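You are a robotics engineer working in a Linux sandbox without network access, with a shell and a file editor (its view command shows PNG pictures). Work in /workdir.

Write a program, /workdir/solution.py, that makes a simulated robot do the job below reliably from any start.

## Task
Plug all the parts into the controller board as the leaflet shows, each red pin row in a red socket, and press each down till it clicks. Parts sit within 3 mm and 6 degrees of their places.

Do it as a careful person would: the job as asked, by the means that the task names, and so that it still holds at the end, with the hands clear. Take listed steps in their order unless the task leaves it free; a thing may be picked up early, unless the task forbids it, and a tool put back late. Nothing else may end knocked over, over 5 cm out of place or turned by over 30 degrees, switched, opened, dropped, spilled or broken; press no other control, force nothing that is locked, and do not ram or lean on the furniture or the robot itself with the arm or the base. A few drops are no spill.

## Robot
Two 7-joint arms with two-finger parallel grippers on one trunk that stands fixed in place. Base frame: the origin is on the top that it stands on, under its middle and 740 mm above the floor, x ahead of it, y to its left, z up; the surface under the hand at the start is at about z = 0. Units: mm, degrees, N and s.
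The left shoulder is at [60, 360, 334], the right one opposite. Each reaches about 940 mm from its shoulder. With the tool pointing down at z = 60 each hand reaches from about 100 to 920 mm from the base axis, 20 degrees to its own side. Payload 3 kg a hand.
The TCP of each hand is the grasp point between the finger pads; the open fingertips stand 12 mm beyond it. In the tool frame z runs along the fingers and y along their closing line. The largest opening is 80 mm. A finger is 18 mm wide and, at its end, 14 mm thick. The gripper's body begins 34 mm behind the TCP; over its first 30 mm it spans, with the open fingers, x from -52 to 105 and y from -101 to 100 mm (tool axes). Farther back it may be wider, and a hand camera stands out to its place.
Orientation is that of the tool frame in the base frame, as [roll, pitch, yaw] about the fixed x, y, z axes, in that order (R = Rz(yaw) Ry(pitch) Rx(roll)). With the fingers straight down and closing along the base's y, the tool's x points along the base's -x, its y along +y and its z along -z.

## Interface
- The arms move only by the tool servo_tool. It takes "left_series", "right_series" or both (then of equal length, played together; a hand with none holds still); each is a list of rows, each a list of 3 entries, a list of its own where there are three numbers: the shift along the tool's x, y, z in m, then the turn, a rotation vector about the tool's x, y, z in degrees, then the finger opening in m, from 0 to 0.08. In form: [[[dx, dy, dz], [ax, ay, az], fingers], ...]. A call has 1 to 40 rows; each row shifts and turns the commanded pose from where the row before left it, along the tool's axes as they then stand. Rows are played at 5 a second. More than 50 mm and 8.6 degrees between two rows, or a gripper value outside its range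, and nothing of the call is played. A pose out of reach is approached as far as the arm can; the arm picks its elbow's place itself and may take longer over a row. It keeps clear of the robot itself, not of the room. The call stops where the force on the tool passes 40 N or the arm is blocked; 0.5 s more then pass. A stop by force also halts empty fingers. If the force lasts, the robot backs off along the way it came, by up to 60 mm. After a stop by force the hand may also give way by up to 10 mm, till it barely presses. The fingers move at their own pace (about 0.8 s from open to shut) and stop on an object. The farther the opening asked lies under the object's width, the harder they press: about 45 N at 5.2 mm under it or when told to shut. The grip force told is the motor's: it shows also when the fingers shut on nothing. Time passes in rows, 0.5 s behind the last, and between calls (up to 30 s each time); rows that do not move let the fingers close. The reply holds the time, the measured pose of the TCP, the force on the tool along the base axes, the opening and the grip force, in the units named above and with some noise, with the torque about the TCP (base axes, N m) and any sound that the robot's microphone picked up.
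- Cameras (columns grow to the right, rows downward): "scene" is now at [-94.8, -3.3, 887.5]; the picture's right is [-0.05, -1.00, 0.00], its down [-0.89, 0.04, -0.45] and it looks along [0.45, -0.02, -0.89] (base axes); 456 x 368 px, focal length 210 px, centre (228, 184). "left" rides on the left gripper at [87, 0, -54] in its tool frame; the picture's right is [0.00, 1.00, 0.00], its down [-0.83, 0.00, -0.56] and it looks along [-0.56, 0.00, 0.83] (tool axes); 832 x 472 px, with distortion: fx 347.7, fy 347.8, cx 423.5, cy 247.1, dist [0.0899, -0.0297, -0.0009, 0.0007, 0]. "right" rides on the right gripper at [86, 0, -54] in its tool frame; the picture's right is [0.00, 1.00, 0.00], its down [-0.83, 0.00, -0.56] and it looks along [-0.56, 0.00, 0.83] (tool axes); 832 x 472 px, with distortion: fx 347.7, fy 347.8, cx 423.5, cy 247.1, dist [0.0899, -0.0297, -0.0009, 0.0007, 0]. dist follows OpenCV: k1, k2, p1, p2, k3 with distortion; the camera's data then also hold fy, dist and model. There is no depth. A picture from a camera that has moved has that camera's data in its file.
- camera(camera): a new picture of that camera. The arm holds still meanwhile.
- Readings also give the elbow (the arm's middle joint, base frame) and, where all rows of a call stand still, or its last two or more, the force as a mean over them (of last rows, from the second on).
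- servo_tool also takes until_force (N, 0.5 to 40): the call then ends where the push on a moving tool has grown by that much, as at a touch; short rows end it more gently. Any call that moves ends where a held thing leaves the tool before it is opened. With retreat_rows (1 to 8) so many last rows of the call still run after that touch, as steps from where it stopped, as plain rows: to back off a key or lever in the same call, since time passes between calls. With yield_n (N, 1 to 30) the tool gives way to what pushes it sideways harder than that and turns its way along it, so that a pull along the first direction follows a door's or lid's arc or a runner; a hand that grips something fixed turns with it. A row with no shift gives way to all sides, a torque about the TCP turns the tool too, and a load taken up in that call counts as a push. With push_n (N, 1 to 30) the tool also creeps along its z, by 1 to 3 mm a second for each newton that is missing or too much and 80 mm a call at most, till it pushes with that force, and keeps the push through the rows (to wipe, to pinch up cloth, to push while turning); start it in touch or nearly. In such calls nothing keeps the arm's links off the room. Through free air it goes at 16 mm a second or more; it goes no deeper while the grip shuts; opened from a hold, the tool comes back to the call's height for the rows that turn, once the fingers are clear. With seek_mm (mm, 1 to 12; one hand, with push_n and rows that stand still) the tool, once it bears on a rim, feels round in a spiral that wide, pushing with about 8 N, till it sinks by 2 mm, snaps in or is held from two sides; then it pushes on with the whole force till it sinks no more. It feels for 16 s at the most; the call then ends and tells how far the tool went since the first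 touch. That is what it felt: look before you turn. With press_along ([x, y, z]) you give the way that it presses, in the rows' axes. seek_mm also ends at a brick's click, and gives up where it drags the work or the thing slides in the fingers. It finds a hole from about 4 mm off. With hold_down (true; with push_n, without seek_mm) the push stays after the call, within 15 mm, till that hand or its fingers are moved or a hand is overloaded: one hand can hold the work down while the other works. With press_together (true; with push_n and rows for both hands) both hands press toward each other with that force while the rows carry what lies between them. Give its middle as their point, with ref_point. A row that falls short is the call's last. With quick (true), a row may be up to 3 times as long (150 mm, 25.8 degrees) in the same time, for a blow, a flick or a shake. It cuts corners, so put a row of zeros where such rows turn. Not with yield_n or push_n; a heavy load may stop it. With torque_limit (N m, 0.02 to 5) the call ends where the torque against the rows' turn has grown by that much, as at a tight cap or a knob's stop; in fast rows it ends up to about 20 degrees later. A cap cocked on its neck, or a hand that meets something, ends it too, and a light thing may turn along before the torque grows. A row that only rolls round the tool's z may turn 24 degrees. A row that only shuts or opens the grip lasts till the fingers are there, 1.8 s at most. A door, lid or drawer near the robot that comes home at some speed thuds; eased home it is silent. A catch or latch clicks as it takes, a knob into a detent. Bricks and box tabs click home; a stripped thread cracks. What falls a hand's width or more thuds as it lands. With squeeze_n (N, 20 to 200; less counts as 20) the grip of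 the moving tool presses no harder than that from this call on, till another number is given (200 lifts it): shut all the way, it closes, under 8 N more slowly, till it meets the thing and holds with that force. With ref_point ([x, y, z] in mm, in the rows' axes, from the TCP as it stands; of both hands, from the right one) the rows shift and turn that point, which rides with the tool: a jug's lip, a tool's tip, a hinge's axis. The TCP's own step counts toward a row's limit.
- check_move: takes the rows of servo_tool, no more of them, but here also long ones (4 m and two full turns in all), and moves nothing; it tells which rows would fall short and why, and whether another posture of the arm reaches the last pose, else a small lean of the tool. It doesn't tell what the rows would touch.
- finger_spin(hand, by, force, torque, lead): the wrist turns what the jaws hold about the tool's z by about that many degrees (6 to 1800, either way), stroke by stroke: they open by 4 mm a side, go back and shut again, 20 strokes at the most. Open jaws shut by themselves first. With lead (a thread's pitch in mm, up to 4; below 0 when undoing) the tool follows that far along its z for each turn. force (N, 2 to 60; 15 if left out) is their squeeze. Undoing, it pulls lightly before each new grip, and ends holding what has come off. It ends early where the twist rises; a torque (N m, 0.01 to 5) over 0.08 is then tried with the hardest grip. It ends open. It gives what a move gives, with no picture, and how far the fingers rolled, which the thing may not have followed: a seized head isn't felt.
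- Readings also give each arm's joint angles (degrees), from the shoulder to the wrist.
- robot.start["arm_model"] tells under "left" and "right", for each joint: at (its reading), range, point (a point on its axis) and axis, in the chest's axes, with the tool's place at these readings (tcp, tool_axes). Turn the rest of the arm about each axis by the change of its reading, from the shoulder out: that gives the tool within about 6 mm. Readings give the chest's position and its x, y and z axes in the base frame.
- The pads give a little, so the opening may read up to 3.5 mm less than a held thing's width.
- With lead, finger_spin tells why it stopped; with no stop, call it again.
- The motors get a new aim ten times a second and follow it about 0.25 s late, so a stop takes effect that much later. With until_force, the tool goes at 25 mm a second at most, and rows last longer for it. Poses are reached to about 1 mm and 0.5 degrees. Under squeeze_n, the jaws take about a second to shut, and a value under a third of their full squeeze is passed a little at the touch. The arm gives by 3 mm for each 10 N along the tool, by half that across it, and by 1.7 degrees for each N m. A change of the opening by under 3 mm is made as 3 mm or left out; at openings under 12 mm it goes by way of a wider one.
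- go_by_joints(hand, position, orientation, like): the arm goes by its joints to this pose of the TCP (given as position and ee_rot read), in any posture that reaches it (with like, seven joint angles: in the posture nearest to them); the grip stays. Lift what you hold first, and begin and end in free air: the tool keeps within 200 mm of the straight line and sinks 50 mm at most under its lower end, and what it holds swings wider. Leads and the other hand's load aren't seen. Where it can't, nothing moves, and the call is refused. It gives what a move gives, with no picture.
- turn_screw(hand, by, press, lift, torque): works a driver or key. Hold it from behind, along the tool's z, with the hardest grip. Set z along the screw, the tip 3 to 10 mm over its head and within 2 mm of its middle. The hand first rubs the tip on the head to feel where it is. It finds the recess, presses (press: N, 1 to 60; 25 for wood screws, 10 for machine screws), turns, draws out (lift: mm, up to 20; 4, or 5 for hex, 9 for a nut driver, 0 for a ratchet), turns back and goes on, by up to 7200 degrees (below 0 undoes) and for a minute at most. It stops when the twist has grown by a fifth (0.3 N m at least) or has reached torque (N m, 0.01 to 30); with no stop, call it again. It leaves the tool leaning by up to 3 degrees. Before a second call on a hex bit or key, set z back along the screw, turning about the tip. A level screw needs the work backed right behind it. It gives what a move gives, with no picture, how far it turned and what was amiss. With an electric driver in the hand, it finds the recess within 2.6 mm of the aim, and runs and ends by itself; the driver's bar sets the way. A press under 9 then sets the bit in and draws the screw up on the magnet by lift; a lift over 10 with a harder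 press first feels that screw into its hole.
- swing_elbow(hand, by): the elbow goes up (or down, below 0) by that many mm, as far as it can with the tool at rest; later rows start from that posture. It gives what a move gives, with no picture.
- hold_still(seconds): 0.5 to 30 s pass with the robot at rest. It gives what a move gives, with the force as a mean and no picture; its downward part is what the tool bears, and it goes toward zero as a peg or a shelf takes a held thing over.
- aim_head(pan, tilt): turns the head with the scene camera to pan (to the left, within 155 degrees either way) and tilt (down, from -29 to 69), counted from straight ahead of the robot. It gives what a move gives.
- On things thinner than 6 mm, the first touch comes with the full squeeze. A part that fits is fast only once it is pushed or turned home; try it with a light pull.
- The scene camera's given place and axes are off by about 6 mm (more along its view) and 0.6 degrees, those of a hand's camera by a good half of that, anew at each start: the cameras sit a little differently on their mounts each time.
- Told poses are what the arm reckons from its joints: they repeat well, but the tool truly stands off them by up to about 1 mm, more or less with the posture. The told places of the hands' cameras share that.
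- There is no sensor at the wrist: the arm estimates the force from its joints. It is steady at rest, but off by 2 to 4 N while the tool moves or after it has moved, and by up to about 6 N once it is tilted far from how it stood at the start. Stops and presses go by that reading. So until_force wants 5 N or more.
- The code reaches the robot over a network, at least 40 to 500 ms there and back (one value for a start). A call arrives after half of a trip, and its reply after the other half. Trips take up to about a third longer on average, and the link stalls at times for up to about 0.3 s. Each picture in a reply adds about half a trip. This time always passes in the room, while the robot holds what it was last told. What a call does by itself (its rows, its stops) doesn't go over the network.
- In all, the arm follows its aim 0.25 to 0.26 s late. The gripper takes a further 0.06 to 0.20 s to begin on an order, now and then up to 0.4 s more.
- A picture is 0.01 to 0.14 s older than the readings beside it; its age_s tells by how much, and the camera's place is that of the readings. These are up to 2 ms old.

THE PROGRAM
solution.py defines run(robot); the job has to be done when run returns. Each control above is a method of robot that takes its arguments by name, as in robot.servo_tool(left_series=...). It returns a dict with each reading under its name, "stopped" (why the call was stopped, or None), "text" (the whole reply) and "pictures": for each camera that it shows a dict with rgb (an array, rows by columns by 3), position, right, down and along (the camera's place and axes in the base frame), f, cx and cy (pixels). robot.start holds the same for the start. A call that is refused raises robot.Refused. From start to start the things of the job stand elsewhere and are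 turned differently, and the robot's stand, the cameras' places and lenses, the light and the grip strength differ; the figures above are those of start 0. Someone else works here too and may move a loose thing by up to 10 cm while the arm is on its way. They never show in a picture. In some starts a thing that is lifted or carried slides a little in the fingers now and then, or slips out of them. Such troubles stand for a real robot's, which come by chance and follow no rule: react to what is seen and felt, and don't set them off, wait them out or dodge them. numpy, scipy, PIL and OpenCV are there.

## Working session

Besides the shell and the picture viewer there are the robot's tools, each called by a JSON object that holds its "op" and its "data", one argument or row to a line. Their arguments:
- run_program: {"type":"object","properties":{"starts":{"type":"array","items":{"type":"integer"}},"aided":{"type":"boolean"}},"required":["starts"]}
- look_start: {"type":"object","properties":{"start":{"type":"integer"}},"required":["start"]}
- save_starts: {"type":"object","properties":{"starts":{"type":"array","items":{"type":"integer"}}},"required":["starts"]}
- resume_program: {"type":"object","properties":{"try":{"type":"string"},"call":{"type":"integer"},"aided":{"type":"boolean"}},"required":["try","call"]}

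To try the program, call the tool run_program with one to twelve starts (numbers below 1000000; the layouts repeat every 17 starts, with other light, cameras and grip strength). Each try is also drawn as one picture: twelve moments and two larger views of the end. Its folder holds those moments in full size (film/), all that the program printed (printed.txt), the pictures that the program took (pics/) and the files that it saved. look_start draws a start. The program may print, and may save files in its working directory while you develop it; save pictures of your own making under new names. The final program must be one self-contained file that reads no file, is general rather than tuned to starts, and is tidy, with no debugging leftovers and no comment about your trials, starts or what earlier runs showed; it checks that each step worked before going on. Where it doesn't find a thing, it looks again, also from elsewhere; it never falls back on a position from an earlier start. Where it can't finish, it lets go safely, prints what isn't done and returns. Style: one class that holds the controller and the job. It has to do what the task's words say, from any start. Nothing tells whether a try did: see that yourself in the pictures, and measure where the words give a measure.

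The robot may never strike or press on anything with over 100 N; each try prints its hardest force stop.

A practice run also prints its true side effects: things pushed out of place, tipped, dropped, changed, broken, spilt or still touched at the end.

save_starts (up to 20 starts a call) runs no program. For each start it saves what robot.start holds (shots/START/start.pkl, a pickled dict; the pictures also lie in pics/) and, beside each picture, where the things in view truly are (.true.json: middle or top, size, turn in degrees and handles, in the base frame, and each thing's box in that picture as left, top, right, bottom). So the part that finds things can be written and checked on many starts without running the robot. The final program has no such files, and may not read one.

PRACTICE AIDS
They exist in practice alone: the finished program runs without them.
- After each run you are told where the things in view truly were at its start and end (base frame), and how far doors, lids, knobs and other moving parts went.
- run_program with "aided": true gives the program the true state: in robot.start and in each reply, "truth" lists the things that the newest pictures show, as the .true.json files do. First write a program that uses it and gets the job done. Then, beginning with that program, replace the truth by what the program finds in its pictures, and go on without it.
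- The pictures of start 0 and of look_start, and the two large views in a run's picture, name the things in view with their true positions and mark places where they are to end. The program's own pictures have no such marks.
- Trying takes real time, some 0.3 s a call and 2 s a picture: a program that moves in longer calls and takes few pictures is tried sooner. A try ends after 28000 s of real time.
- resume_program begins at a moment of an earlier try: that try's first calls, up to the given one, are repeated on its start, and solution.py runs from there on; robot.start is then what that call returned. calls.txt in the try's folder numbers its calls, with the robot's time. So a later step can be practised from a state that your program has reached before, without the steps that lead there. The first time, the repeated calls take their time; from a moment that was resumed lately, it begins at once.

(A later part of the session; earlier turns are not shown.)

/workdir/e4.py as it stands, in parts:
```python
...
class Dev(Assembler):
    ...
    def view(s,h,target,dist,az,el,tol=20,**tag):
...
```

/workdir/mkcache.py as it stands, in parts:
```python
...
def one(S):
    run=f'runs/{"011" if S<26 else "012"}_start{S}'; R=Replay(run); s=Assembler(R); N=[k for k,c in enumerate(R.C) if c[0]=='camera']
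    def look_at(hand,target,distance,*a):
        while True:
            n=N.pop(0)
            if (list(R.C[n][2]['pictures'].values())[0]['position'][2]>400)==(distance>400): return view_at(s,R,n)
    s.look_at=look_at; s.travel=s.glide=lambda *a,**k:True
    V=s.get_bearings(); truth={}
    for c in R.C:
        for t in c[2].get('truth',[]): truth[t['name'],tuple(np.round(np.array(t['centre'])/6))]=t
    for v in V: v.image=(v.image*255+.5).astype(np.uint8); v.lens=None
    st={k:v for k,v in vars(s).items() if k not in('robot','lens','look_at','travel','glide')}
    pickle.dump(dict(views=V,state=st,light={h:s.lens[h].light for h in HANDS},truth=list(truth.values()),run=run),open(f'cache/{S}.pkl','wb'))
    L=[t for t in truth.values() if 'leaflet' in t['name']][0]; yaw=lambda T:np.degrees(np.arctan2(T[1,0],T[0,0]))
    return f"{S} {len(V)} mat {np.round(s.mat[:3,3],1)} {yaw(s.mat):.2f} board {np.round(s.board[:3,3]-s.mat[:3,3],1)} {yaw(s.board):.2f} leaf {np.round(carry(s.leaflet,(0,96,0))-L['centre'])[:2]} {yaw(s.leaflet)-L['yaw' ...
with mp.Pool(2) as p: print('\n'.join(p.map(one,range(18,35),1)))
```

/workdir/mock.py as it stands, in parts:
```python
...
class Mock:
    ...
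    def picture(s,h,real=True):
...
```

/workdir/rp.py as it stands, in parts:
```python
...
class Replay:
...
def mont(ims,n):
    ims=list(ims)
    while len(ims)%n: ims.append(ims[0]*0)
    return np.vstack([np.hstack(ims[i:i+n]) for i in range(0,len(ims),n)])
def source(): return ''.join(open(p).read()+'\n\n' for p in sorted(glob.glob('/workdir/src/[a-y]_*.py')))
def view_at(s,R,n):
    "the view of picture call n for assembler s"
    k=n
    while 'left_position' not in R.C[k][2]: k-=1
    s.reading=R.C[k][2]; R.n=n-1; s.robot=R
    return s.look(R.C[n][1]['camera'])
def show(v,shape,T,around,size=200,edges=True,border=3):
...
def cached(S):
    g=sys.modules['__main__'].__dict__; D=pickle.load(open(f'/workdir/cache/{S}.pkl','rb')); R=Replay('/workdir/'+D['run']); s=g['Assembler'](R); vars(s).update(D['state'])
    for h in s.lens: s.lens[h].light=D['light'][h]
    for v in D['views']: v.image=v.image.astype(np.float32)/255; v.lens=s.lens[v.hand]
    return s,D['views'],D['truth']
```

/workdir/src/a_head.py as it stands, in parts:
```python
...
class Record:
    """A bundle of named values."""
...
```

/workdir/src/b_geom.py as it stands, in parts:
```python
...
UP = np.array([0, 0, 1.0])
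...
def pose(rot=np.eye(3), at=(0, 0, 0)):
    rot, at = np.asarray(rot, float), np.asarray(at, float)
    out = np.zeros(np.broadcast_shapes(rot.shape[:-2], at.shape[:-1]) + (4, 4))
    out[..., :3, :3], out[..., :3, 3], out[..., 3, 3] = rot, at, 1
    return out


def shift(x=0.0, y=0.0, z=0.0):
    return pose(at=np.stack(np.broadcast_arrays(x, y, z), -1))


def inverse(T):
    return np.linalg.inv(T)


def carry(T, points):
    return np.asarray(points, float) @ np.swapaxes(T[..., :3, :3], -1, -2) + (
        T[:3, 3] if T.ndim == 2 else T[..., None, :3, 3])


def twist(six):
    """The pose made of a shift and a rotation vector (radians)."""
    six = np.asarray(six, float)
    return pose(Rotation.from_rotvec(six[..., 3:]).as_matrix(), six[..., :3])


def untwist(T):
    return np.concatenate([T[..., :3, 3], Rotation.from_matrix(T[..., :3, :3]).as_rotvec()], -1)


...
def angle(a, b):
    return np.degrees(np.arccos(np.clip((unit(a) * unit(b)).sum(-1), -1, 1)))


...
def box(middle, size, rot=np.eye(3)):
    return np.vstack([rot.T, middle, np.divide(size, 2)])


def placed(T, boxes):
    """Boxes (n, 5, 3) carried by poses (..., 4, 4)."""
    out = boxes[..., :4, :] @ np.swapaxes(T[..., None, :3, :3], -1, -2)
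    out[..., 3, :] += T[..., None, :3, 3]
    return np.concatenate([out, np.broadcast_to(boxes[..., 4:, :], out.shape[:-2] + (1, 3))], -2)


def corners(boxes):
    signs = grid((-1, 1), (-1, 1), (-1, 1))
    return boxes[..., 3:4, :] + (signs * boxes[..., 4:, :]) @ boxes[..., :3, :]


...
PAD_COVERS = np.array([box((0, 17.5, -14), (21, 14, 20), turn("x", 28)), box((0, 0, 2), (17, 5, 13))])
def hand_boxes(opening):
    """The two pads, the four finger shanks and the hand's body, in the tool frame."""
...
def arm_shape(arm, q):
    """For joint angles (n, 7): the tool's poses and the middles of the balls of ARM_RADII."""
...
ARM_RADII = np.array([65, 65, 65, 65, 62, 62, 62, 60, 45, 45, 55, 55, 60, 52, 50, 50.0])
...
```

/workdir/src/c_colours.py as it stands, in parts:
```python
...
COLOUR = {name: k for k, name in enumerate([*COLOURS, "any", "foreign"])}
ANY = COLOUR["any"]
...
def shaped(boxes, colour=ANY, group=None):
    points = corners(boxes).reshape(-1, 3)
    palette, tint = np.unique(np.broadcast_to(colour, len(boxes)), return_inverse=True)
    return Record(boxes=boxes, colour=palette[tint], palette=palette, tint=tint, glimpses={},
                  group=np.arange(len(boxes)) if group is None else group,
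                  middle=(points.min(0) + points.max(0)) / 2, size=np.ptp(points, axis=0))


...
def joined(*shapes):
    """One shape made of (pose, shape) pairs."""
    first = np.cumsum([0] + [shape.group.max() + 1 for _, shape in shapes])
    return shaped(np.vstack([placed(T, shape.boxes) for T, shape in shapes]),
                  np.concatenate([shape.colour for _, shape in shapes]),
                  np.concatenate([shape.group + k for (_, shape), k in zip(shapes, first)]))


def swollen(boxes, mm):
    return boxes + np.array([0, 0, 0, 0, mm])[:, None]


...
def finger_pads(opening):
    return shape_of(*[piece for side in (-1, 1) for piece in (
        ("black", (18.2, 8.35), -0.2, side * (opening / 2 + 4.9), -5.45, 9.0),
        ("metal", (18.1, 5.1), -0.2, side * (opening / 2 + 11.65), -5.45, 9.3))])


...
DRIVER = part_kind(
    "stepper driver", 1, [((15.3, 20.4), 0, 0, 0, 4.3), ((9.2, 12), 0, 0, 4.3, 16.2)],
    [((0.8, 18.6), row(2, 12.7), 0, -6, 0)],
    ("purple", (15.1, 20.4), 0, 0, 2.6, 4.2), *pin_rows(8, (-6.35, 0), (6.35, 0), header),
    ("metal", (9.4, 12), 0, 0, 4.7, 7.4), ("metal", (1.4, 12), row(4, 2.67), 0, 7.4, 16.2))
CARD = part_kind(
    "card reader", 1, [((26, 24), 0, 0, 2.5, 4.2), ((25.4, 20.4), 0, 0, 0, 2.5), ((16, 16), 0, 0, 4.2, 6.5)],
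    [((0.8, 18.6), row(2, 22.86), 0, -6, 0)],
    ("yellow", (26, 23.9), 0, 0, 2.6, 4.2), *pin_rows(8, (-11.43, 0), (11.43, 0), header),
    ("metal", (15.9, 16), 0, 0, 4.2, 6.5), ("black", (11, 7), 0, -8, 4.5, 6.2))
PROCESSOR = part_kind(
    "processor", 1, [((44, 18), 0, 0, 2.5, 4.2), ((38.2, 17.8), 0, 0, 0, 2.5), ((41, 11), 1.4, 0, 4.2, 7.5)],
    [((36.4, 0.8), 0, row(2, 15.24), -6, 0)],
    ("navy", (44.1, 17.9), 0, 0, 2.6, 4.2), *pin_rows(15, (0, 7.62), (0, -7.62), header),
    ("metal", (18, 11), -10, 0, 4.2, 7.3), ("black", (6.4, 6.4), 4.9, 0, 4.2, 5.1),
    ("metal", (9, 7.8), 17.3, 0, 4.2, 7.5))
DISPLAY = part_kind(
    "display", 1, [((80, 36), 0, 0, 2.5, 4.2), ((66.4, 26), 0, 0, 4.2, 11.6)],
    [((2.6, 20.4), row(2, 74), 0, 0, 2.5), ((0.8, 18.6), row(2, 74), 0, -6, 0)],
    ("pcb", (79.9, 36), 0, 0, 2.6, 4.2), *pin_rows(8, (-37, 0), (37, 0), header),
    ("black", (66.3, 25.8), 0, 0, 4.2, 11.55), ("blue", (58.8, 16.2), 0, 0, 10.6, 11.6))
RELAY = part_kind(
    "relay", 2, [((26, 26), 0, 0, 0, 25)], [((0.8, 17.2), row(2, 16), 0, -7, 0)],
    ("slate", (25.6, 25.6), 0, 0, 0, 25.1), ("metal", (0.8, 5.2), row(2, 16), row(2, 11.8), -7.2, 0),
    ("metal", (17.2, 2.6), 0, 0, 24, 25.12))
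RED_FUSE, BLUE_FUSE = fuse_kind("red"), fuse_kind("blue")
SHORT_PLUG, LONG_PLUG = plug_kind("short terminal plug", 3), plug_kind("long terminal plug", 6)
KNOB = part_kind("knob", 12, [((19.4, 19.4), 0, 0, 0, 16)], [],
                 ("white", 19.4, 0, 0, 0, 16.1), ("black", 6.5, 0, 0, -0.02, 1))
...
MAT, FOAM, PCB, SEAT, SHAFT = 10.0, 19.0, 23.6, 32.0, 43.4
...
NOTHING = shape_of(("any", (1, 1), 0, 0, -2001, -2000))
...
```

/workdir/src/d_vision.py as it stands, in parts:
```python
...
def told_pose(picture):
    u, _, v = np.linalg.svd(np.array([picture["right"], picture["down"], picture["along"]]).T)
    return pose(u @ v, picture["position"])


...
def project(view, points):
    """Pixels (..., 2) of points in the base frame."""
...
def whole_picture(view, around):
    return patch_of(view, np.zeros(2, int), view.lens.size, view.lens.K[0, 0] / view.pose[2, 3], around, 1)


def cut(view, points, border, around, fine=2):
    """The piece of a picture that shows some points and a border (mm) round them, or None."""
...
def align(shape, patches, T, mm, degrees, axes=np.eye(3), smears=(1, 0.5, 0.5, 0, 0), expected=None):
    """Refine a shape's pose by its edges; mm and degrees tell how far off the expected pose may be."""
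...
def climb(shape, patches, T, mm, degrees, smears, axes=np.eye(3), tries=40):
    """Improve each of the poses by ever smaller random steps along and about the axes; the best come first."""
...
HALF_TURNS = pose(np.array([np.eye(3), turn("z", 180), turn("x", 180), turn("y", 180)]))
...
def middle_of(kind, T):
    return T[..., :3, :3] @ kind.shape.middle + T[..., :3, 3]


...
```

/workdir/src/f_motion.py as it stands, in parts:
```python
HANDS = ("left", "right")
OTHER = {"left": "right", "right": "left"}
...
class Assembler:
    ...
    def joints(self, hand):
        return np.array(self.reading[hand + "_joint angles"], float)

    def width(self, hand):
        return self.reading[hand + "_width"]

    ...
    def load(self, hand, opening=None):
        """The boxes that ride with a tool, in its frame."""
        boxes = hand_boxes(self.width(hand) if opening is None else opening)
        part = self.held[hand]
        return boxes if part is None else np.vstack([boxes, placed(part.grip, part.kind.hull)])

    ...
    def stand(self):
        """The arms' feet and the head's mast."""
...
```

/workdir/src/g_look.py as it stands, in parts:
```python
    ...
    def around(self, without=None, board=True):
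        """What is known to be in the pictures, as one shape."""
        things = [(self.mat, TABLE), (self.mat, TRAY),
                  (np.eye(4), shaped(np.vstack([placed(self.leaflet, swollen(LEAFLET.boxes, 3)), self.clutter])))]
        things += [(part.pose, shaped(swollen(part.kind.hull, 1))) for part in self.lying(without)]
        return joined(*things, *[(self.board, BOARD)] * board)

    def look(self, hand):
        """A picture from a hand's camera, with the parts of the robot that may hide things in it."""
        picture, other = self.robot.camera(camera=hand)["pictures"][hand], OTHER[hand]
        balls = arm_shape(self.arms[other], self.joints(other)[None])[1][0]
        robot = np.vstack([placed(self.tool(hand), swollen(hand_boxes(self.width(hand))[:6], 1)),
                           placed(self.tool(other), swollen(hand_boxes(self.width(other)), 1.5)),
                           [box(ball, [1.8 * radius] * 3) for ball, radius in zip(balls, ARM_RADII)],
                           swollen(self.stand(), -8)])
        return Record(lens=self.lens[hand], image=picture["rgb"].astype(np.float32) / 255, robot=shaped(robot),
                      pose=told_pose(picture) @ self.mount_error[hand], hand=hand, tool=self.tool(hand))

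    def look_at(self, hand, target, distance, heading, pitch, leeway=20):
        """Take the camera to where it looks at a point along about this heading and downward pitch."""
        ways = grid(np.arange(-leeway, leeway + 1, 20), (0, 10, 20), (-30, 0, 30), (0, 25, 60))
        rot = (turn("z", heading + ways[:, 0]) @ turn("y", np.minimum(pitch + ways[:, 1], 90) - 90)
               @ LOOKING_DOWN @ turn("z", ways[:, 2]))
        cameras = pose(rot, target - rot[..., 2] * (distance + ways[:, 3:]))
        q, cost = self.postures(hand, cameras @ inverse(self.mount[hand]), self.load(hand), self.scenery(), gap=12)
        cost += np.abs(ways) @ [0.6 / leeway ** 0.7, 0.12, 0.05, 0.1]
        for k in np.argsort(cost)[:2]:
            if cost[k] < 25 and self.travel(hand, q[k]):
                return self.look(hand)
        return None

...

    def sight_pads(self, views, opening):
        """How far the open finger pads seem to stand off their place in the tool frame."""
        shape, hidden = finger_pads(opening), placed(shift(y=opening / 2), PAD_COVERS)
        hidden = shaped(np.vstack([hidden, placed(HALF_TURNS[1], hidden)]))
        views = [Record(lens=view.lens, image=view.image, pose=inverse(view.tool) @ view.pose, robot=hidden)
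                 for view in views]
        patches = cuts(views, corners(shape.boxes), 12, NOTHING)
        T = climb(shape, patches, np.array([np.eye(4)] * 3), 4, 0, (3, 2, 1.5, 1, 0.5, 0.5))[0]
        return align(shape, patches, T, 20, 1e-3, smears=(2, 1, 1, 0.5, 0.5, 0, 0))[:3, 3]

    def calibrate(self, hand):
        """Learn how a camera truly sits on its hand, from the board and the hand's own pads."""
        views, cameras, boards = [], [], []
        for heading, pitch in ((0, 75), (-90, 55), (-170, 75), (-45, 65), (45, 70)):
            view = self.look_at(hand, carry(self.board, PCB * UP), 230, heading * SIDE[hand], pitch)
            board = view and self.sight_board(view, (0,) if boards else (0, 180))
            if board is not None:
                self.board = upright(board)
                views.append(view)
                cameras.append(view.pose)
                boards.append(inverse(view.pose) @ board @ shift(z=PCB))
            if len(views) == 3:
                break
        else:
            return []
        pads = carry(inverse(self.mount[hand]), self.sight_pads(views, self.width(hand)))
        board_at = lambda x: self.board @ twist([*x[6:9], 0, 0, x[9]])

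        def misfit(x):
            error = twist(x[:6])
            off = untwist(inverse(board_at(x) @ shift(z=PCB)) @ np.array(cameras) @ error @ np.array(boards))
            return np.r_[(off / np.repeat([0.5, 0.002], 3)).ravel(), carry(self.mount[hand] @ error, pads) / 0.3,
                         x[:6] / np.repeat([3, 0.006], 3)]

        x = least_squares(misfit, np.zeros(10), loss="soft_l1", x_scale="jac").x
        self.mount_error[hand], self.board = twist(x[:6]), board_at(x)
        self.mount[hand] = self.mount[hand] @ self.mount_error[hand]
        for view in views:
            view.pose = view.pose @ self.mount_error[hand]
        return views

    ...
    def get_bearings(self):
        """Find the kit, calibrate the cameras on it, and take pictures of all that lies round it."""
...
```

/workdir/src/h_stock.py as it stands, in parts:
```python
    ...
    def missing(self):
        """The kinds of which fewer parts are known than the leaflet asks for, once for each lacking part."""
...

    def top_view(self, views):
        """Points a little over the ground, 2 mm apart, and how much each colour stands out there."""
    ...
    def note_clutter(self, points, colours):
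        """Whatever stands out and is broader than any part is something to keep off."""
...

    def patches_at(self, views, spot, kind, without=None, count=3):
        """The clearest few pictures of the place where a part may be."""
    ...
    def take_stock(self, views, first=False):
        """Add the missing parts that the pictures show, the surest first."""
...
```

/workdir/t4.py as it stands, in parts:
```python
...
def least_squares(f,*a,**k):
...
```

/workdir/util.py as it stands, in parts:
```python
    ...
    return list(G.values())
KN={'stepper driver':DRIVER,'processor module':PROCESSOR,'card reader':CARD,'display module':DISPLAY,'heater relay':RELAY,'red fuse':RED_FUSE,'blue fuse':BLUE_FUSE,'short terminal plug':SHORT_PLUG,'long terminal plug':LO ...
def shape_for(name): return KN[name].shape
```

View /workdir/pics/t.png

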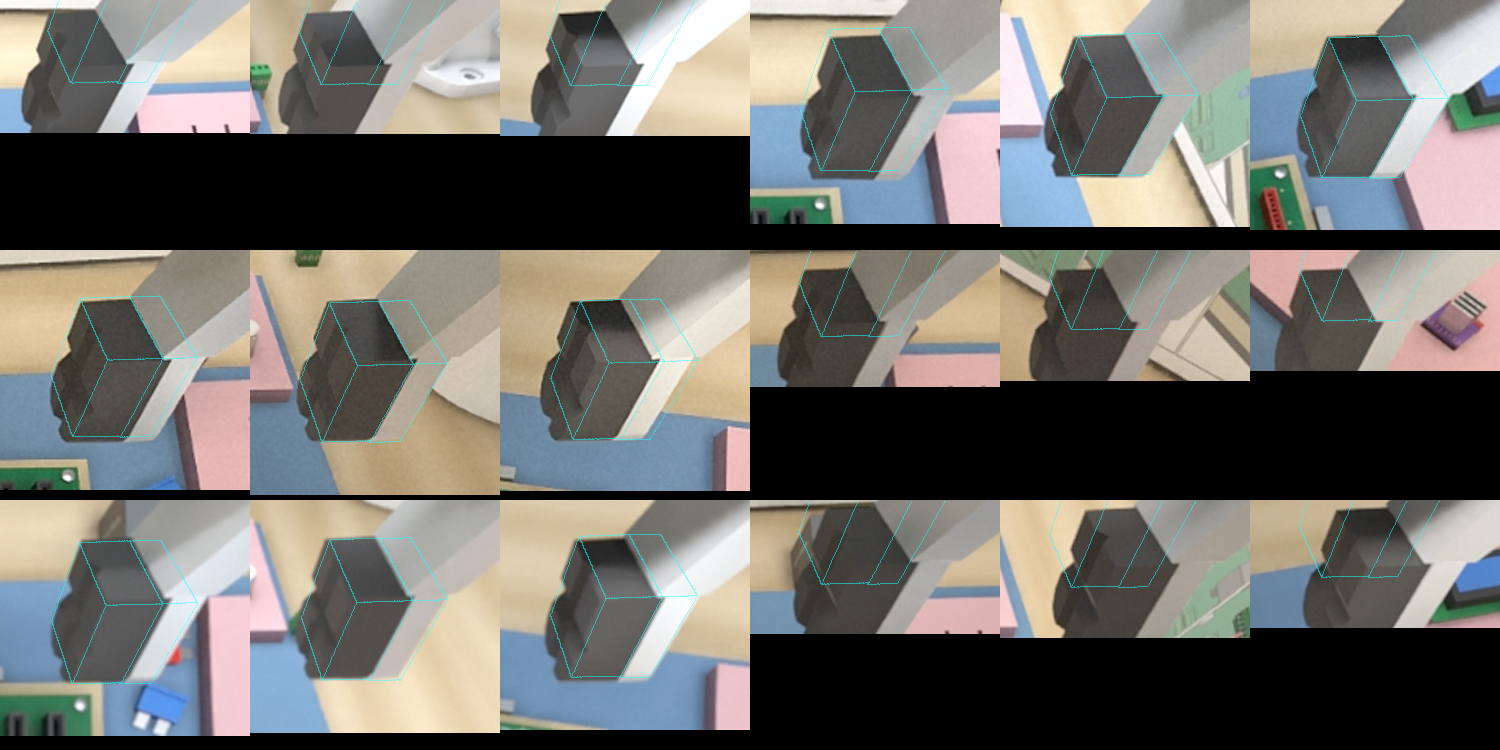

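```bash
cd /workdir && export OMP_NUM_THREADS=1 OPENBLAS_NUM_THREADS=1 && python3 - <<'E'
p='src/g_look.py'; s=open(p).read()
old=s[s.index('        picture, other = self.robot.camera'):s.index('    def look_at')]
new='''        picture, other = self.robot.camera(camera=hand)["pictures"][hand], OTHER[hand]
        camera = told_pose(picture) @ self.mount_error[hand]
        tool = camera @ inverse(self.mount[hand])
        balls = arm_shape(self.arms[other], self.joints(other)[None])[1][0]
        robot = np.vstack([placed(tool, swollen(hand_boxes(self.width(hand))[:6], 1)),
                           placed(self.tool(other), swollen(hand_boxes(self.width(other)), 1.5)),
                           [box(ball, [1.8 * radius] * 3) for ball, radius in zip(balls, ARM_RADII)],
                           swollen(self.stand(), -8)])
        return Record(lens=self.lens[hand], image=picture["rgb"].astype(np.float32) / 255, pose=camera, tool=tool,
                      hand=hand, robot=shaped(robot))

'''
s=s.replace(old,new)
old=s[s.index('        views = [Record(lens=view.lens'):s.index('        T = climb(shape, patches, np.array([np.eye(4)] * 3)')]
new='''        patches = [cut(Record(lens=view.lens, image=view.image, pose=self.mount[view.hand], robot=hidden),
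                       corners(shape.boxes), 12, joined((inverse(view.tool), self.around()))) for view in views]
'''
s=s.replace(old,new)
open(p,'w').write(s)
E
cat > t5.py <<'E'
from rp import *
import multiprocessing as mp
exec(source()); np.set_printoptions(linewidth=200,suppress=True)
def one(S):
    s,V,_=cached(S); out=f'{S}'
    for h in HANDS:
        vs=[v for v in V[:6] if v.hand==h]
        for v in vs: v.tool=v.pose@inverse(s.mount[h])
        s.mount[h]=s.mount[h]@inverse(s.mount_error[h]); t=s.sight_pads(vs,80)
        out+=f' {h} {np.round(t,1)} single dev {np.round(np.std([s.sight_pads([v],80) for v in vs],0),1)}'
    return out
with mp.Pool(2) as p: print('\n'.join(p.map(one,range(18,35),1)))
E
python3 t5.py
```

```text
18 left [-0.8 -0.1  1.9] single dev [0.  0.  0.1] right [1.9 0.2 4.3] single dev [0.1 0.1 0.1]
19 left [-0.7 -1.1 -3.9] single dev [0.3 0.2 0.3] right [ 3.7 -1.3 -1.6] single dev [0.2 0.2 0.1]
20 left [ 0.2  1.9 -2.7] single dev [0.8 0.4 0.7] right [ 4.5  1.6 -0.8] single dev [0.8 0.6 0.7]
21 left [-0.1 -3.4  1.6] single dev [0. 0. 0.] right [-1.1 -3.5 -1.8] single dev [0.5 0.9 0.2]
22 left [ 1.  -1.6  2.7] single dev [0.  0.1 0. ] right [-4.   0.7  1.2] single dev [0.1 0.  0. ]
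23 left [-1.8  1.  -3.6] single dev [0.5 0.7 0.7] right [ 2.1  0.3 -3.3] single dev [0.9 0.4 0.6]
24 left [0.6 1.6 2.5] single dev [0.  0.  0.1] right [ 7.3  1.2 -2.9] single dev [0.7 0.4 0.6]
25 left [-3.2  2.1 -0. ] single dev [0.1 0.  0.1] right [-0.9  2.5  0.1] single dev [0.1 0.1 0.1]
26 left [ 1.9  1.  -4.8] single dev [1.1 0.4 0.8] right [-0.2  0.4 -3.6] single dev [0.1 0.3 0.2]
27 left [ 3.7  0.5 -3.5] single dev [0.3 0.2 0.2] right [-0.5  0.2 -3.3] single dev [0.2 0.1 0. ]
28 left [-1.5  0.3  1.7] single dev [0.  0.  0.1] right [ 4.1 -1.1 -2.1] single dev [0.7 0.5 0.4]
29 left [ 3. -1.  2.] single dev [0.1 0.1 0.1] right [ 1.5 -2.8 -0. ] single dev [0.2 0.1 0.1]
30 left [-3.9  2.4  4.8] single dev [0.2 0.1 0.2] right [ 3.9  0.5 -3.2] single dev [0.1 0.  0.1]
31 left [-2.7 -4.   3.6] single dev [0.2 0.1 0.2] right [-1.1  1.4 -2.1] single dev [0.3 0.1 0.2]
32 left [ 7.2 -0.2 -1.2] single dev [0.2 0.2 0.2] right [ 0.8 -0.3  2.9] single dev [0.1 0.  0. ]
33 left [ 3.4  0.7 -1.5] single dev [0.7 0.2 0.6] right [ 3.7 -2.   2. ] single dev [0.1 0.1 0. ]
34 left [-0.5  0.8  0.2] single dev [0.1 0.1 0.1] right [ 3.5  0.3 -5.6] single dev [1.8 0.3 1.2]
```

```bash
cd /workdir && export OMP_NUM_THREADS=1 OPENBLAS_NUM_THREADS=1 && python3 - <<'E'
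p='src/g_look.py'; s=open(p).read()
old=s[s.index('    def sight_pads'):s.index('    def calibrate')]
new='''    def sight_pads(self, views, mount, opening):
        """Where the camera sees the point between its hand's open pads, given about how it is mounted."""
        shape, hidden = finger_pads(opening), placed(shift(y=opening / 2), PAD_COVERS)
        hidden = shaped(np.vstack([hidden, placed(HALF_TURNS[1], hidden)]))
        patches = [cut(Record(lens=view.lens, image=view.image, pose=mount, robot=hidden), corners(shape.boxes), 6,
                       NOTHING) for view in views]
        return (inverse(mount) @ align(shape, patches, np.eye(4), 20, 1e-3, smears=(3, 2, 2, 1, 1, 0.5, 0, 0)))[:3, 3]

'''
s=s.replace(old,new)
old=s[s.index('        pads = carry(inverse(self.mount'):s.index('        self.mount_error[hand], self.board =')]
new='''        board_at = lambda x: self.board @ twist([*x[6:9], 0, 0, x[9]])

        def misfit(x, pads):
            error = twist(x[:6])
            off = untwist(inverse(board_at(x) @ shift(z=PCB)) @ np.array(cameras) @ error @ np.array(boards))
            return np.r_[(off / np.repeat([0.5, 0.002], 3)).ravel(), x[:6] / np.repeat([3, 0.006], 3),
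                         board_at(x)[2, 3] / 2, carry(self.mount[hand] @ error, pads).ravel() / 0.3]

        x = least_squares(misfit, np.zeros(10), loss="soft_l1", x_scale="jac", args=(np.zeros((0, 3)),)).x
        pads = self.sight_pads(views, self.mount[hand] @ twist(x[:6]), self.width(hand))
        x = least_squares(misfit, x, loss="soft_l1", x_scale="jac", args=(pads,)).x
'''
s=s.replace(old,new)
open(p,'w').write(s)
s=open('mkcache.py').read()
s=s.replace("    V=s.get_bearings();","""    sp=s.sight_pads; P=[]
    def pads(views,mount,w):
        r=sp(views,mount,w); P.append(f"{np.round(carry(mount,r),1)}+-{np.std([sp([v],mount,w) for v in views],0).max():.1f}"); return r
    s.sight_pads=pads
    V=s.get_bearings();""").replace("'travel','glide')}","'travel','glide','sight_pads')}").replace(" parts {len(truth)-4}"," {' '.join(P)}")
open('mkcache.py','w').write(s)
E
python3 mkcache.py
```

```text
18 10 mat [332.6  40.7   0.3] -90.07 board [0.3 0.1 0. ] -89.86 leaf [ 2. -1.] -0.7 [-0.8  0.6  0.6]+-0.0 [-0.4  0.7  0.7]+-0.1
19 10 mat [333.  -58.9   0.2] -90.06 board [-0.1 -0.   0. ] -89.85 leaf [3. 1.] 1.1 [-0.4  0.5 -0.5]+-0.0 [-0.5  0.7  0.2]+-0.1
20 10 mat [333.1 -59.5   0.7] -90.02 board [-0.5  0.1  0. ] -89.98 leaf [2. 1.] 0.2 [0.1 0.7 0.2]+-0.1 [1. 0. 0.]+-0.1
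21 10 mat [333.4 139.1   0.6] -89.95 board [-0.4 -0.2  0. ] -89.96 leaf [3. 1.] 0.8 [ 0.6 -0.2  0.7]+-0.1 [ 0.3 -0.6 -0.4]+-0.0
22 10 mat [333.1  39.2   0.2] -89.86 board [ 0.2 -0.1  0. ] -89.98 leaf [ 3. -0.] 0.5 [ 0.4 -0.6  0.3]+-0.1 [-0.2 -0.7  0.7]+-0.1
23 10 mat [282.5  -8.9   0.6] -90.03 board [ 0.1 -0.   0. ] -89.77 leaf [3. 1.] -0.2 [-0.1  0.8 -0.2]+-0.1 [ 0.2  0.3 -0. ]+-0.0
24 10 mat [332.4  39.5   0.4] -89.95 board [ 0.5 -0.2  0. ] -90.00 leaf [1. 1.] -0.2 [ 0.5 -0.4  0.6]+-0.1 [ 0.1 -0.6 -0.2]+-0.1
25 10 mat [332.3  -9.7   0.1] -90.01 board [-0.3 -0.1  0. ] -90.07 leaf [1. 0.] -0.5 [0.3 0.5 0.2]+-0.1 [ 0.7 -0.1  0.4]+-0.1
26 10 mat [331.8 140.    0.3] -90.10 board [0.  0.1 0. ] -89.87 leaf [ 1. -0.] -0.8 [ 0.4  0.4 -0.4]+-0.1 [ 1.1 -0.  -0.9]+-0.1
27 10 mat [282.3  39.5   0.3] -89.95 board [0.1 0.2 0. ] -90.08 leaf [2. 0.] 0.4 [0.9 0.  0.4]+-0.1 [ 0.5 -0.4 -0.1]+-0.1
28 10 mat [333.5 -60.7   0. ] -89.94 board [ 0.1 -0.2  0. ] -90.07 leaf [ 3. -0.] -0.3 [ 0.3 -0.5  0.6]+-0.1 [-0.3 -0.7 -0.4]+-0.0
29 10 mat [332.2  39.4   0.2] -89.89 board [ 0.2 -0.   0. ] -90.07 leaf [0. 2.] 0.0 [1.  0.1 0.5]+-0.1 [ 0.2 -0.7 -0.1]+-0.0
30 10 mat [332.1  39.6   0.4] -89.93 board [0.  0.2 0. ] -89.70 leaf [1. 1.] -0.2 [-0.2  0.5  0.9]+-0.0 [ 1.1 -0.1 -0.5]+-0.0
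31 10 mat [ 333.4 -160.8    0.3] -89.89 board [ 0. -0.  0.] -90.23 leaf [ 2. -3.] 0.6 [-0.  -0.7  0.6]+-0.1 [-0.3 -0.8  0.4]+-0.2
32 10 mat [331.9  39.3   0.4] -89.95 board [-0.  0.  0.] -90.20 leaf [ 1. -1.] 0.7 [0.9 0.2 0.2]+-0.1 [ 0.  -0.7  0.7]+-0.1
33 10 mat [333.   39.6  -0.1] -89.79 board [0.1 0.1 0. ] -89.87 leaf [3. 4.] -0.0 [ 0.5 -0.4  0.3]+-0.1 [-0.3 -0.4  0.3]+-0.0
34 10 mat [333.4  39.9   0.4] -89.96 board [ 0.9  0.  -0. ] -89.94 leaf [3. 0.] 0.3 [-0.4 -0.6 -0.2]+-0.0 [-0.5  0.9 -0.3]+-0.1
```

```bash
cd /workdir && export OMP_NUM_THREADS=1 OPENBLAS_NUM_THREADS=1 && cat > t6.py <<'E'
from rp import *
import multiprocessing as mp,time
exec(source()); np.set_printoptions(linewidth=200,suppress=True)
KN={'stepper driver':DRIVER,'processor module':PROCESSOR,'card reader':CARD,'display module':DISPLAY,'heater relay':RELAY,'red fuse':RED_FUSE,'blue fuse':BLUE_FUSE,'short terminal plug':SHORT_PLUG,'long terminal plug':LONG_PLUG,'menu knob':KNOB}
def one(S):
    s,V,truth=cached(S); t0=time.time(); s.take_stock(V,True); out=[f'{S}: {len(s.parts)} parts, clutter {len(s.clutter)}, {time.time()-t0:.0f}s, missing {[k.name for k in s.missing()]}']; ims=[]; log=[]
    for p in s.parts:
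        m=middle_of(p.kind,p.pose); t=min([t for t in truth if KN.get(t['name']) is p.kind],key=lambda t:np.linalg.norm(t['centre']-m)); d=m-t['centre']
        yaw=np.degrees(np.arctan2(p.pose[1,0],p.pose[0,0])); tilt=angle(p.pose[:3,2],UP); f=p.seen
        Rt=None; dy=(yaw-t['yaw']+180/len(p.kind.twins))%(360/len(p.kind.twins))-180/len(p.kind.twins)
        line=f"  {S} {p.kind.name[:9]} {np.round(t['centre']).astype(int)} d{np.round(d,1)} tilt {tilt:.0f}/{t['tilt']} dyaw {dy:.0f} L{int(f.level)} m{f.mean:.1f} sp{f.spill:.1f} mg{getattr(f,'margin',0):.0f}"; log.append(line)
        if np.abs(d).max()>2.5 or abs(tilt-t['tilt'])>8 or (abs(dy)>8 and p.kind is not KNOB and abs(p.pose[2,0])<.8):
            out.append(line); P=s.patches_at(V,m,p.kind,p); im=np.hstack([show(q.view,p.kind.shape,p.pose,s.around(p),130,border=6) for q in (P*3)[:2]]); cv2.putText(im,f'{S} {p.kind.name[:5]}',(2,12),0,.45,(0,255,255)); ims.append(im)
    pickle.dump(dict(parts=[(p.kind.name,p.pose) for p in s.parts],clutter=s.clutter),open(f'cache/{S}_parts.pkl','wb'))
    return '\n'.join(out),ims,log
with mp.Pool(2) as p: R=p.map(one,[int(a) for a in sys.argv[1:]] or range(18,35),1)
print('\n'.join(r[0] for r in R)); cv2.imwrite('pics/t.png',mont(sum([r[1] for r in R],[]),6)); open('t6.log','w').write('\n'.join(sum([r[2] for r in R],[])))
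E
time python3 t6.py
```

```text
multiprocessing.pool.RemoteTraceback: 
"""
Traceback (most recent call last):
  File "/workdir/t6.py", line 13, in one
    out.append(line); P=s.patches_at(V,m,p.kind,p); im=np.hstack([show(q.view,p.kind.shape,p.pose,s.around(p),130,border=6) for q in (P*3)[:2]]); cv2.putText(im,f'{S} {p.kind.name[:5]}',(2,12),0,.45,(0,255,255)); ims.append(im)
                                                       ~~~~~~~~~^^^^^^^^^^^^^^^^^^^^^^^^^^^^^^^^^^^^^^^^^^^^^^^^^^^^^^^^^^^^^^^^^^^^^^^^^^^^^^^^
ValueError: need at least one array to concatenate
"""

The above exception was the direct cause of the following exception:

Traceback (most recent call last):
  File "/workdir/t6.py", line 16, in <module>
    with mp.Pool(2) as p: R=p.map(one,[int(a) for a in sys.argv[1:]] or range(18,35),1)
                            ~~~~~^^^^^^^^^^^^^^^^^^^^^^^^^^^^^^^^^^^^^^^^^^^^^^^^^^^^^^
ValueError: need at least one array to concatenate

real	4m42.027s
user	8m45.058s
sys	0m3.600s
```

```bash
cd /workdir && export OMP_NUM_THREADS=1 OPENBLAS_NUM_THREADS=1 && python3 - <<'E'
s=open('t6.py').read()
s=s.replace("P=s.patches_at(V,m,p.kind,p); im=np.hstack([show(q.view,p.kind.shape,p.pose,s.around(p),130,border=6) for q in (P*3)[:2]])","P=[q.view for q in s.patches_at(V,m,p.kind,p)] or V[:1]; im=np.hstack([show(q,p.kind.shape,p.pose,s.around(p),130,border=6) for q in (P*3)[:2]])")
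open('t6.py','w').write(s)
E
time python3 t6.py
```

```text
18: 12 parts, clutter 8, 34s, missing ['stepper driver', 'stepper driver']
  18 card read [ 475 -230   11] d[  30.9 -109.8    3.3] tilt 115/72 dyaw 158 L0 m2.2 sp1.0 mg22
  18 knob [ 245 -152   27] d[-247.6  108.2  -17.3] tilt 90/0 dyaw -6 L1 m1.7 sp0.6 mg0
19: 10 parts, clutter 9, 34s, missing ['card reader', 'stepper driver', 'stepper driver', 'stepper driver']
  19 display [247 162  22] d[0.1 1.6 4.6] tilt 8/0 dyaw 0 L0 m2.2 sp0.1 mg445
  19 relay [ 470 -203   19] d[-0.9 -0.8 -2.8] tilt 0/68 dyaw 36 L1 m2.6 sp0.7 mg0
  19 long term [ 299 -253   22] d[  28.8 -103.5  -14.2] tilt 96/0 dyaw -22 L0 m2.0 sp0.1 mg0
  19 short ter [ 327 -359   17] d[-27.  110.5   9.7] tilt 90/90 dyaw 69 L1 m2.0 sp0.9 mg0
20: 9 parts, clutter 12, 40s, missing ['display', 'card reader', 'stepper driver', 'stepper driver', 'stepper driver']
  20 long term [ 299 -253   22] d[  25.2 -141.9  -22.7] tilt 94/0 dyaw -47 L0 m1.8 sp0.1 mg0
  20 short ter [ 210 -276   17] d[88.5 26.1 10.6] tilt 90/90 dyaw -12 L1 m2.3 sp0.9 mg0
  20 knob [ 245 -252   27] d[ 0.1 -0.5  2.8] tilt 90/0 dyaw -6 L1 m1.5 sp0.1 mg0
  20 blue fuse [ 355 -282   22] d[-112.8  454.5   11.8] tilt 47/0 dyaw -82 L0 m1.9 sp0.6 mg0
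  20 short ter [ 210 -276   17] d[0.9 1.8 5.7] tilt 146/90 dyaw -78 L0 m1.8 sp0.9 mg0
21: 11 parts, clutter 9, 33s, missing ['card reader', 'stepper driver', 'stepper driver']
  21 relay [415 -50  28] d[ 0.3 -0.7  8.3] tilt 180/0 dyaw -87 L1 m2.0 sp0.0 mg0
  21 short ter [ 351 -230    7] d[ 0.4 -0.6  4.1] tilt 180/90 dyaw -88 L1 m2.1 sp0.0 mg0
  21 knob [245 -52  27] d[268.4 203.1 -31.4] tilt 120/0 dyaw -7 L0 m1.2 sp0.2 mg0
22: 13 parts, clutter 11, 27s, missing ['card reader']
  22 stepper d [471  39   7] d[ 132.7 -558.2   15. ] tilt 43/105 dyaw 43 L0 m2.2 sp0.7 mg0
  22 knob [ 245 -152   27] d[ 0.7 -0.2  4.8] tilt 49/0 dyaw 4 L0 m1.4 sp0.0 mg0
23: 10 parts, clutter 10, 27s, missing ['display', 'card reader', 'stepper driver', 'stepper driver']
  23 knob [ 195 -202   27] d[-240.2  212.4  -16.3] tilt 90/0 dyaw 6 L1 m2.1 sp0.3 mg0
  23 relay [ 365 -200   28] d[0.2 1.1 7.9] tilt 179/0 dyaw 88 L1 m1.5 sp0.0 mg0
  23 long term [ 249 -203   22] d[0.1 1.9 7.8] tilt 179/0 dyaw -2 L1 m1.6 sp0.0 mg0
  23 short ter [ 314 -360    7] d[-0.4  1.2  3.8] tilt 180/90 dyaw 78 L1 m1.7 sp0.0 mg0
  23 blue fuse [393 -27  12] d[-200.5  245.9   22.2] tilt 57/87 dyaw -46 L0 m2.4 sp1.1 mg0
24: 10 parts, clutter 9, 31s, missing ['card reader', 'stepper driver', 'stepper driver', 'blue fuse']
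  24 short ter [ 354 -274   10] d[ 0.6 -0.1 -2.5] tilt 90/59 dyaw 54 L1 m2.2 sp0.2 mg0
  24 long term [ 299 -153   22] d[ -58.5 -127.6  -23.1] tilt 107/0 dyaw -82 L0 m2.0 sp0.2 mg0
  24 short ter [ 354 -274   10] d[-54.3 124.3  16.3] tilt 90/59 dyaw -14 L1 m2.1 sp0.8 mg0
  24 knob [ 245 -152   27] d[-224.9  191.5  -17.3] tilt 90/0 dyaw -11 L1 m2.1 sp0.7 mg0
25: 12 parts, clutter 13, 30s, missing ['stepper driver', 'stepper driver']
  25 card read [ 415 -265   19] d[ 160.7 -282.7   -5.1] tilt 112/0 dyaw -161 L0 m2.0 sp1.0 mg38
  25 knob [ 245 -202   27] d[-229.8  159.9  -17.3] tilt 90/0 dyaw -1 L1 m2.1 sp0.9 mg0
26: 9 parts, clutter 12, 25s, missing ['display', 'card reader', 'stepper driver', 'stepper driver', 'stepper driver']
  26 short ter [ 375 -180    7] d[-0.   0.6  3. ] tilt 180/90 dyaw 87 L1 m2.1 sp0.3 mg0
  26 stepper d [191 461   9] d[-187.3 -416.    -1.8] tilt 104/109 dyaw 21 L1 m2.1 sp0.6 mg4
  26 blue fuse [480   0   2] d[-237.6  378.7   20. ] tilt 0/87 dyaw -52 L1 m2.7 sp1.6 mg0
  26 knob [245 -52  27] d[-0.7 -1.2  1.7] tilt 90/0 dyaw -8 L1 m1.3 sp0.2 mg0
27: 10 parts, clutter 12, 29s, missing ['card reader', 'processor', 'stepper driver', 'stepper driver']
  27 relay [ 365 -150   28] d[-400.6  132.3  -12. ] tilt 180/0 dyaw -41 L1 m2.1 sp0.2 mg0
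  27 short ter [ 111 -237    7] d[-0.4 -0.8  3.1] tilt 180/90 dyaw 87 L1 m2.6 sp0.1 mg0
  27 display [197 262  22] d[-0.8 -8.7 25.2] tilt 42/0 dyaw 3 L0 m1.2 sp0.2 mg310
  27 knob [ 195 -152   27] d[ 0.1 -0.7  1.7] tilt 90/0 dyaw -10 L1 m1.2 sp0.1 mg0
  27 blue fuse [ 305 -182   22] d[-111.6  446.8   -0. ] tilt 0/0 dyaw 49 L1 m1.7 sp0.8 mg0
28: 13 parts, clutter 12, 37s, missing ['stepper driver']
  28 card read [ 464 -350   11] d[ 110.8 -218.4    2. ] tilt 90/26 dyaw 117 L1 m2.2 sp0.6 mg11
29: 9 parts, clutter 9, 28s, missing ['card reader', 'processor', 'stepper driver', 'stepper driver', 'stepper driver']
  29 short ter [ 299 -218   22] d[-1.8 -1.3  0.8] tilt 9/0 dyaw 1 L0 m1.6 sp0.0 mg0
  29 knob [ 245 -152   27] d[-247.7  107.4  -17.3] tilt 90/0 dyaw -7 L1 m2.0 sp0.5 mg0
30: 10 parts, clutter 10, 23s, missing ['card reader', 'stepper driver', 'stepper driver', 'stepper driver']
  30 display [211 213  17] d[-2.9 -0.4  0.9] tilt 9/17 dyaw 1 L0 m2.0 sp0.2 mg648
  30 blue fuse [ 355 -182   22] d[ 69.9 522.6 -19.6] tilt 87/0 dyaw -13 L1 m2.6 sp0.7 mg0
  30 knob [ 245 -152   27] d[-253.1  106.8  -17.3] tilt 90/0 dyaw 5 L1 m1.3 sp0.2 mg0
31: 10 parts, clutter 13, 25s, missing ['display', 'stepper driver', 'knob', 'blue fuse']
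  31 short ter [ 166 -505    7] d[ 0.4 -1.   3.1] tilt 180/90 dyaw 81 L1 m2.4 sp0.0 mg0
  31 long term [ 299 -353   22] d[ 0.8 -0.2  6.6] tilt 179/0 dyaw 1 L1 m1.6 sp0.0 mg0
  31 card read [ 473 -473    6] d[  98.5 -227.8    9.8] tilt 151/0 dyaw 168 L0 m2.4 sp1.1 mg58
  31 short ter [ 381 -479    7] d[ 0.4 -0.4  3. ] tilt 180/90 dyaw 88 L1 m1.3 sp0.2 mg0
  31 stepper d [208 178   7] d[-146.3   93.1   -7.5] tilt 27/105 dyaw -50 L0 m1.4 sp0.4 mg8
32: 13 parts, clutter 12, 31s, missing ['stepper driver']
  32 short ter [ 316 -348    7] d[-1.3 -1.2  3.1] tilt 180/90 dyaw 87 L1 m2.2 sp0.0 mg0
  32 card read [ 459 -256   11] d[ 126.6 -228.4   -4.8] tilt 180/26 dyaw 76 L1 m1.9 sp0.5 mg49
  32 knob [ 245 -152   27] d[-1.4 -2.1  1.8] tilt 90/0 dyaw -15 L1 m1.2 sp0.1 mg0
33: 11 parts, clutter 8, 28s, missing ['relay', 'stepper driver', 'stepper driver']
  33 display [194 219  13] d[-1.1 -0.4 -0.7] tilt 43/44 dyaw 180 L1 m1.9 sp0.3 mg117
  33 card read [ 496 -235    6] d[  13.8 -104.8    7.1] tilt 120/180 dyaw -0 L0 m1.9 sp0.9 mg10
  33 knob [ 245 -152   27] d[-222.7  190.6  -17.3] tilt 90/0 dyaw -8 L1 m2.1 sp0.9 mg0
34: 12 parts, clutter 10, 28s, missing ['stepper driver', 'stepper driver']
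  34 short ter [ 365 -353    7] d[2.  1.  3.1] tilt 180/90 dyaw -87 L1 m2.0 sp0.0 mg0
  34 short ter [ 281 -305    7] d[ 1.5 -0.5  3. ] tilt 180/90 dyaw 84 L1 m2.2 sp0.1 mg0
  34 long term [ 198 -121   13] d[ 1.1 -0.7  0.8] tilt 108/90 dyaw -5 L0 m1.6 sp0.3 mg0
  34 stepper d [492 163   7] d[ 0.7 -0.   2.5] tilt 110/105 dyaw -3 L0 m1.7 sp0.0 mg700
  34 knob [ 245 -152   27] d[-247.1  107.7  -15. ] tilt 86/0 dyaw 4 L0 m2.0 sp0.7 mg0
  34 card read [ 467 -239   11] d[ 111.6 -271.7    2.2] tilt 123/26 dyaw 161 L0 m2.7 sp1.7 mg34
real	4m32.329s
user	8m30.085s
sys	0m2.706s
```

```bash
cd /workdir && export OMP_NUM_THREADS=1 OPENBLAS_NUM_THREADS=1 && cat > t7.py <<'E'
from rp import *
exec(source()); ims=[]
for S in map(int,sys.argv[1:]):
    s,V,truth=cached(S); P,C=s.top_view(V); s.note_clutter(P,C); F0=C[COLOUR['foreign']]; P,C=s.top_view(V)
    im=np.dstack([C[COLOUR['metal']],C[COLOUR['foreign']],F0]).transpose(1,0,2)[::-1]; ims.append(cv2.resize((im*85).astype(np.uint8),None,fx=1.6,fy=1.6))
    v=V[-4]; p=whole_picture(v,s.around()); im=v.image.copy(); im[p.expected==ANY]*=[1,.6,1]; ims.append(cv2.resize((im[::-1,::-1,::-1]*255).astype(np.uint8),ims[-1].shape[1::-1]))
cv2.imwrite('pics/t.png',mont(ims,2))
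E
python3 t7.py 20 27
```

```text
(no output)
```

View /workdir/pics/t.png

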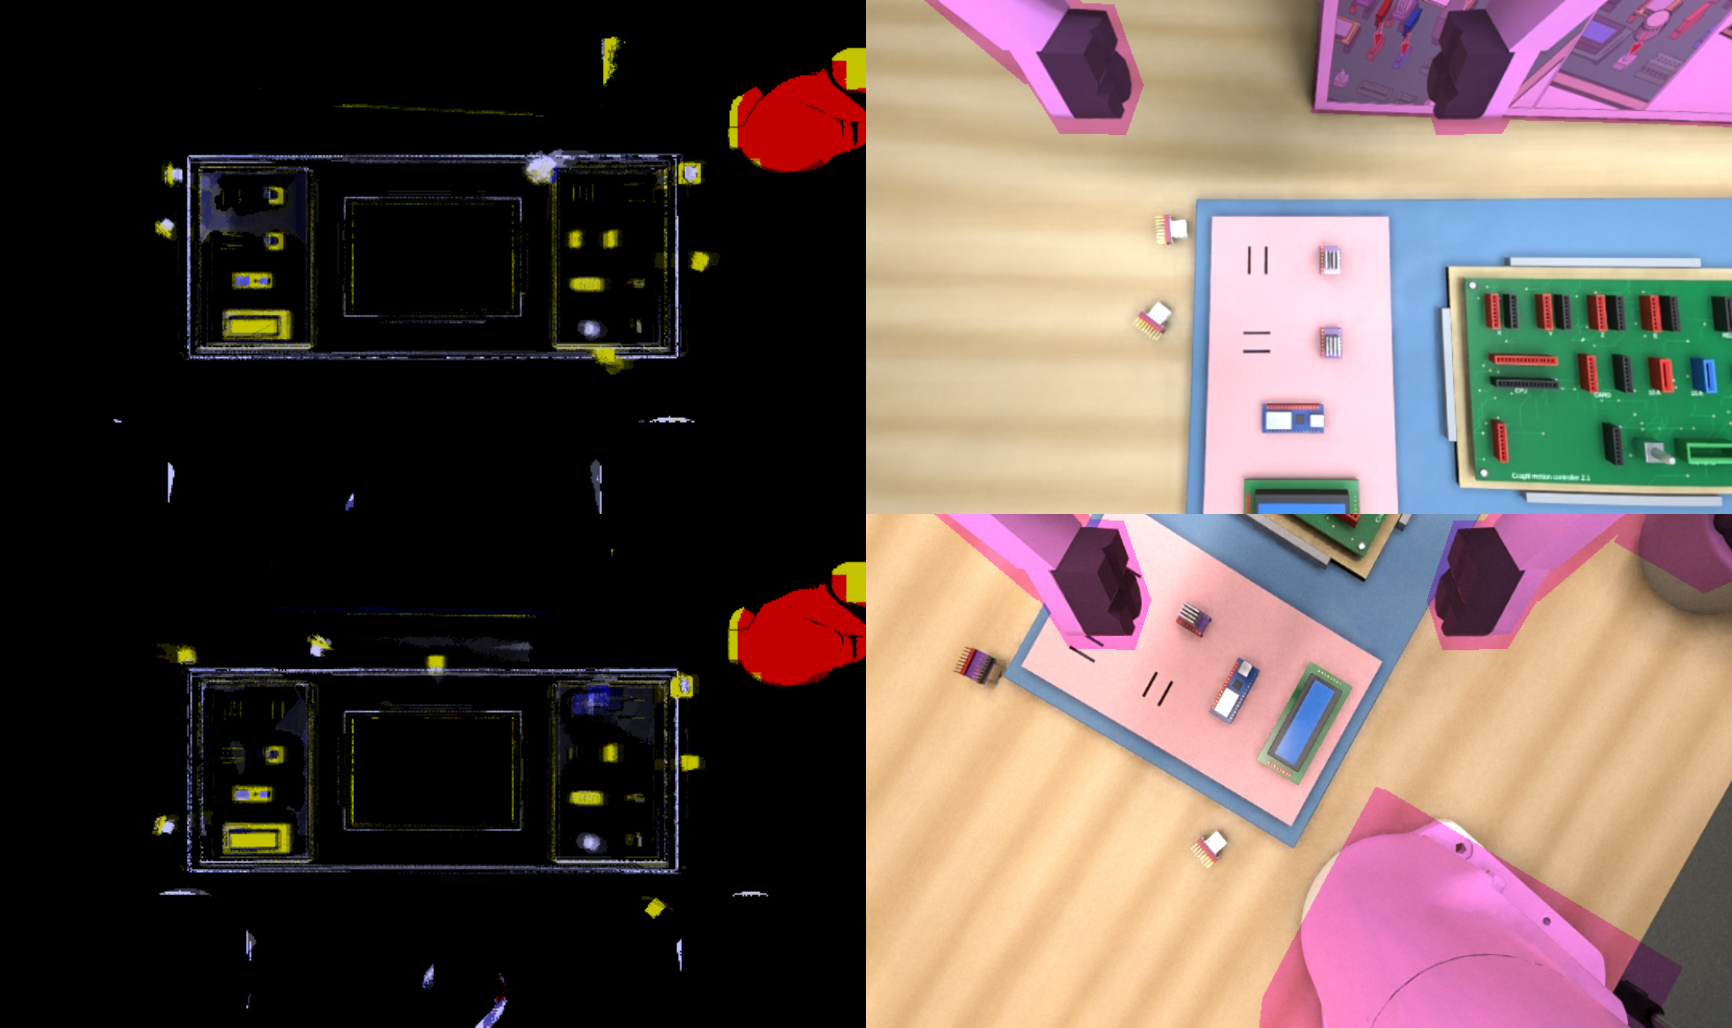

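```bash
cd /workdir && export OMP_NUM_THREADS=1 OPENBLAS_NUM_THREADS=1 && cat > t8.py <<'E'
from rp import *
exec(source()); ims=[]
for S in (27,23,31):
    s,V,truth=cached(S); D=pickle.load(open(f'cache/{S}.pkl','rb')); R=Replay(D['run']); V+=[view_at(s,R,n) for n in (4,6)]
    m=shaped(s.stand()[:2]); V=sorted(V,key=lambda v:np.abs((project(v,np.array([20,0,40.]))-[416,236])/[416,236]).max())[:2]
    for v in V: v.robot=NOTHING; ims.append(show(v,shaped(s.stand()[:1]),np.eye(4),NOTHING,280,border=40))
cv2.imwrite('pics/t.png',mont(ims,6))
E
python3 t8.py
```

```text
(no output)
```

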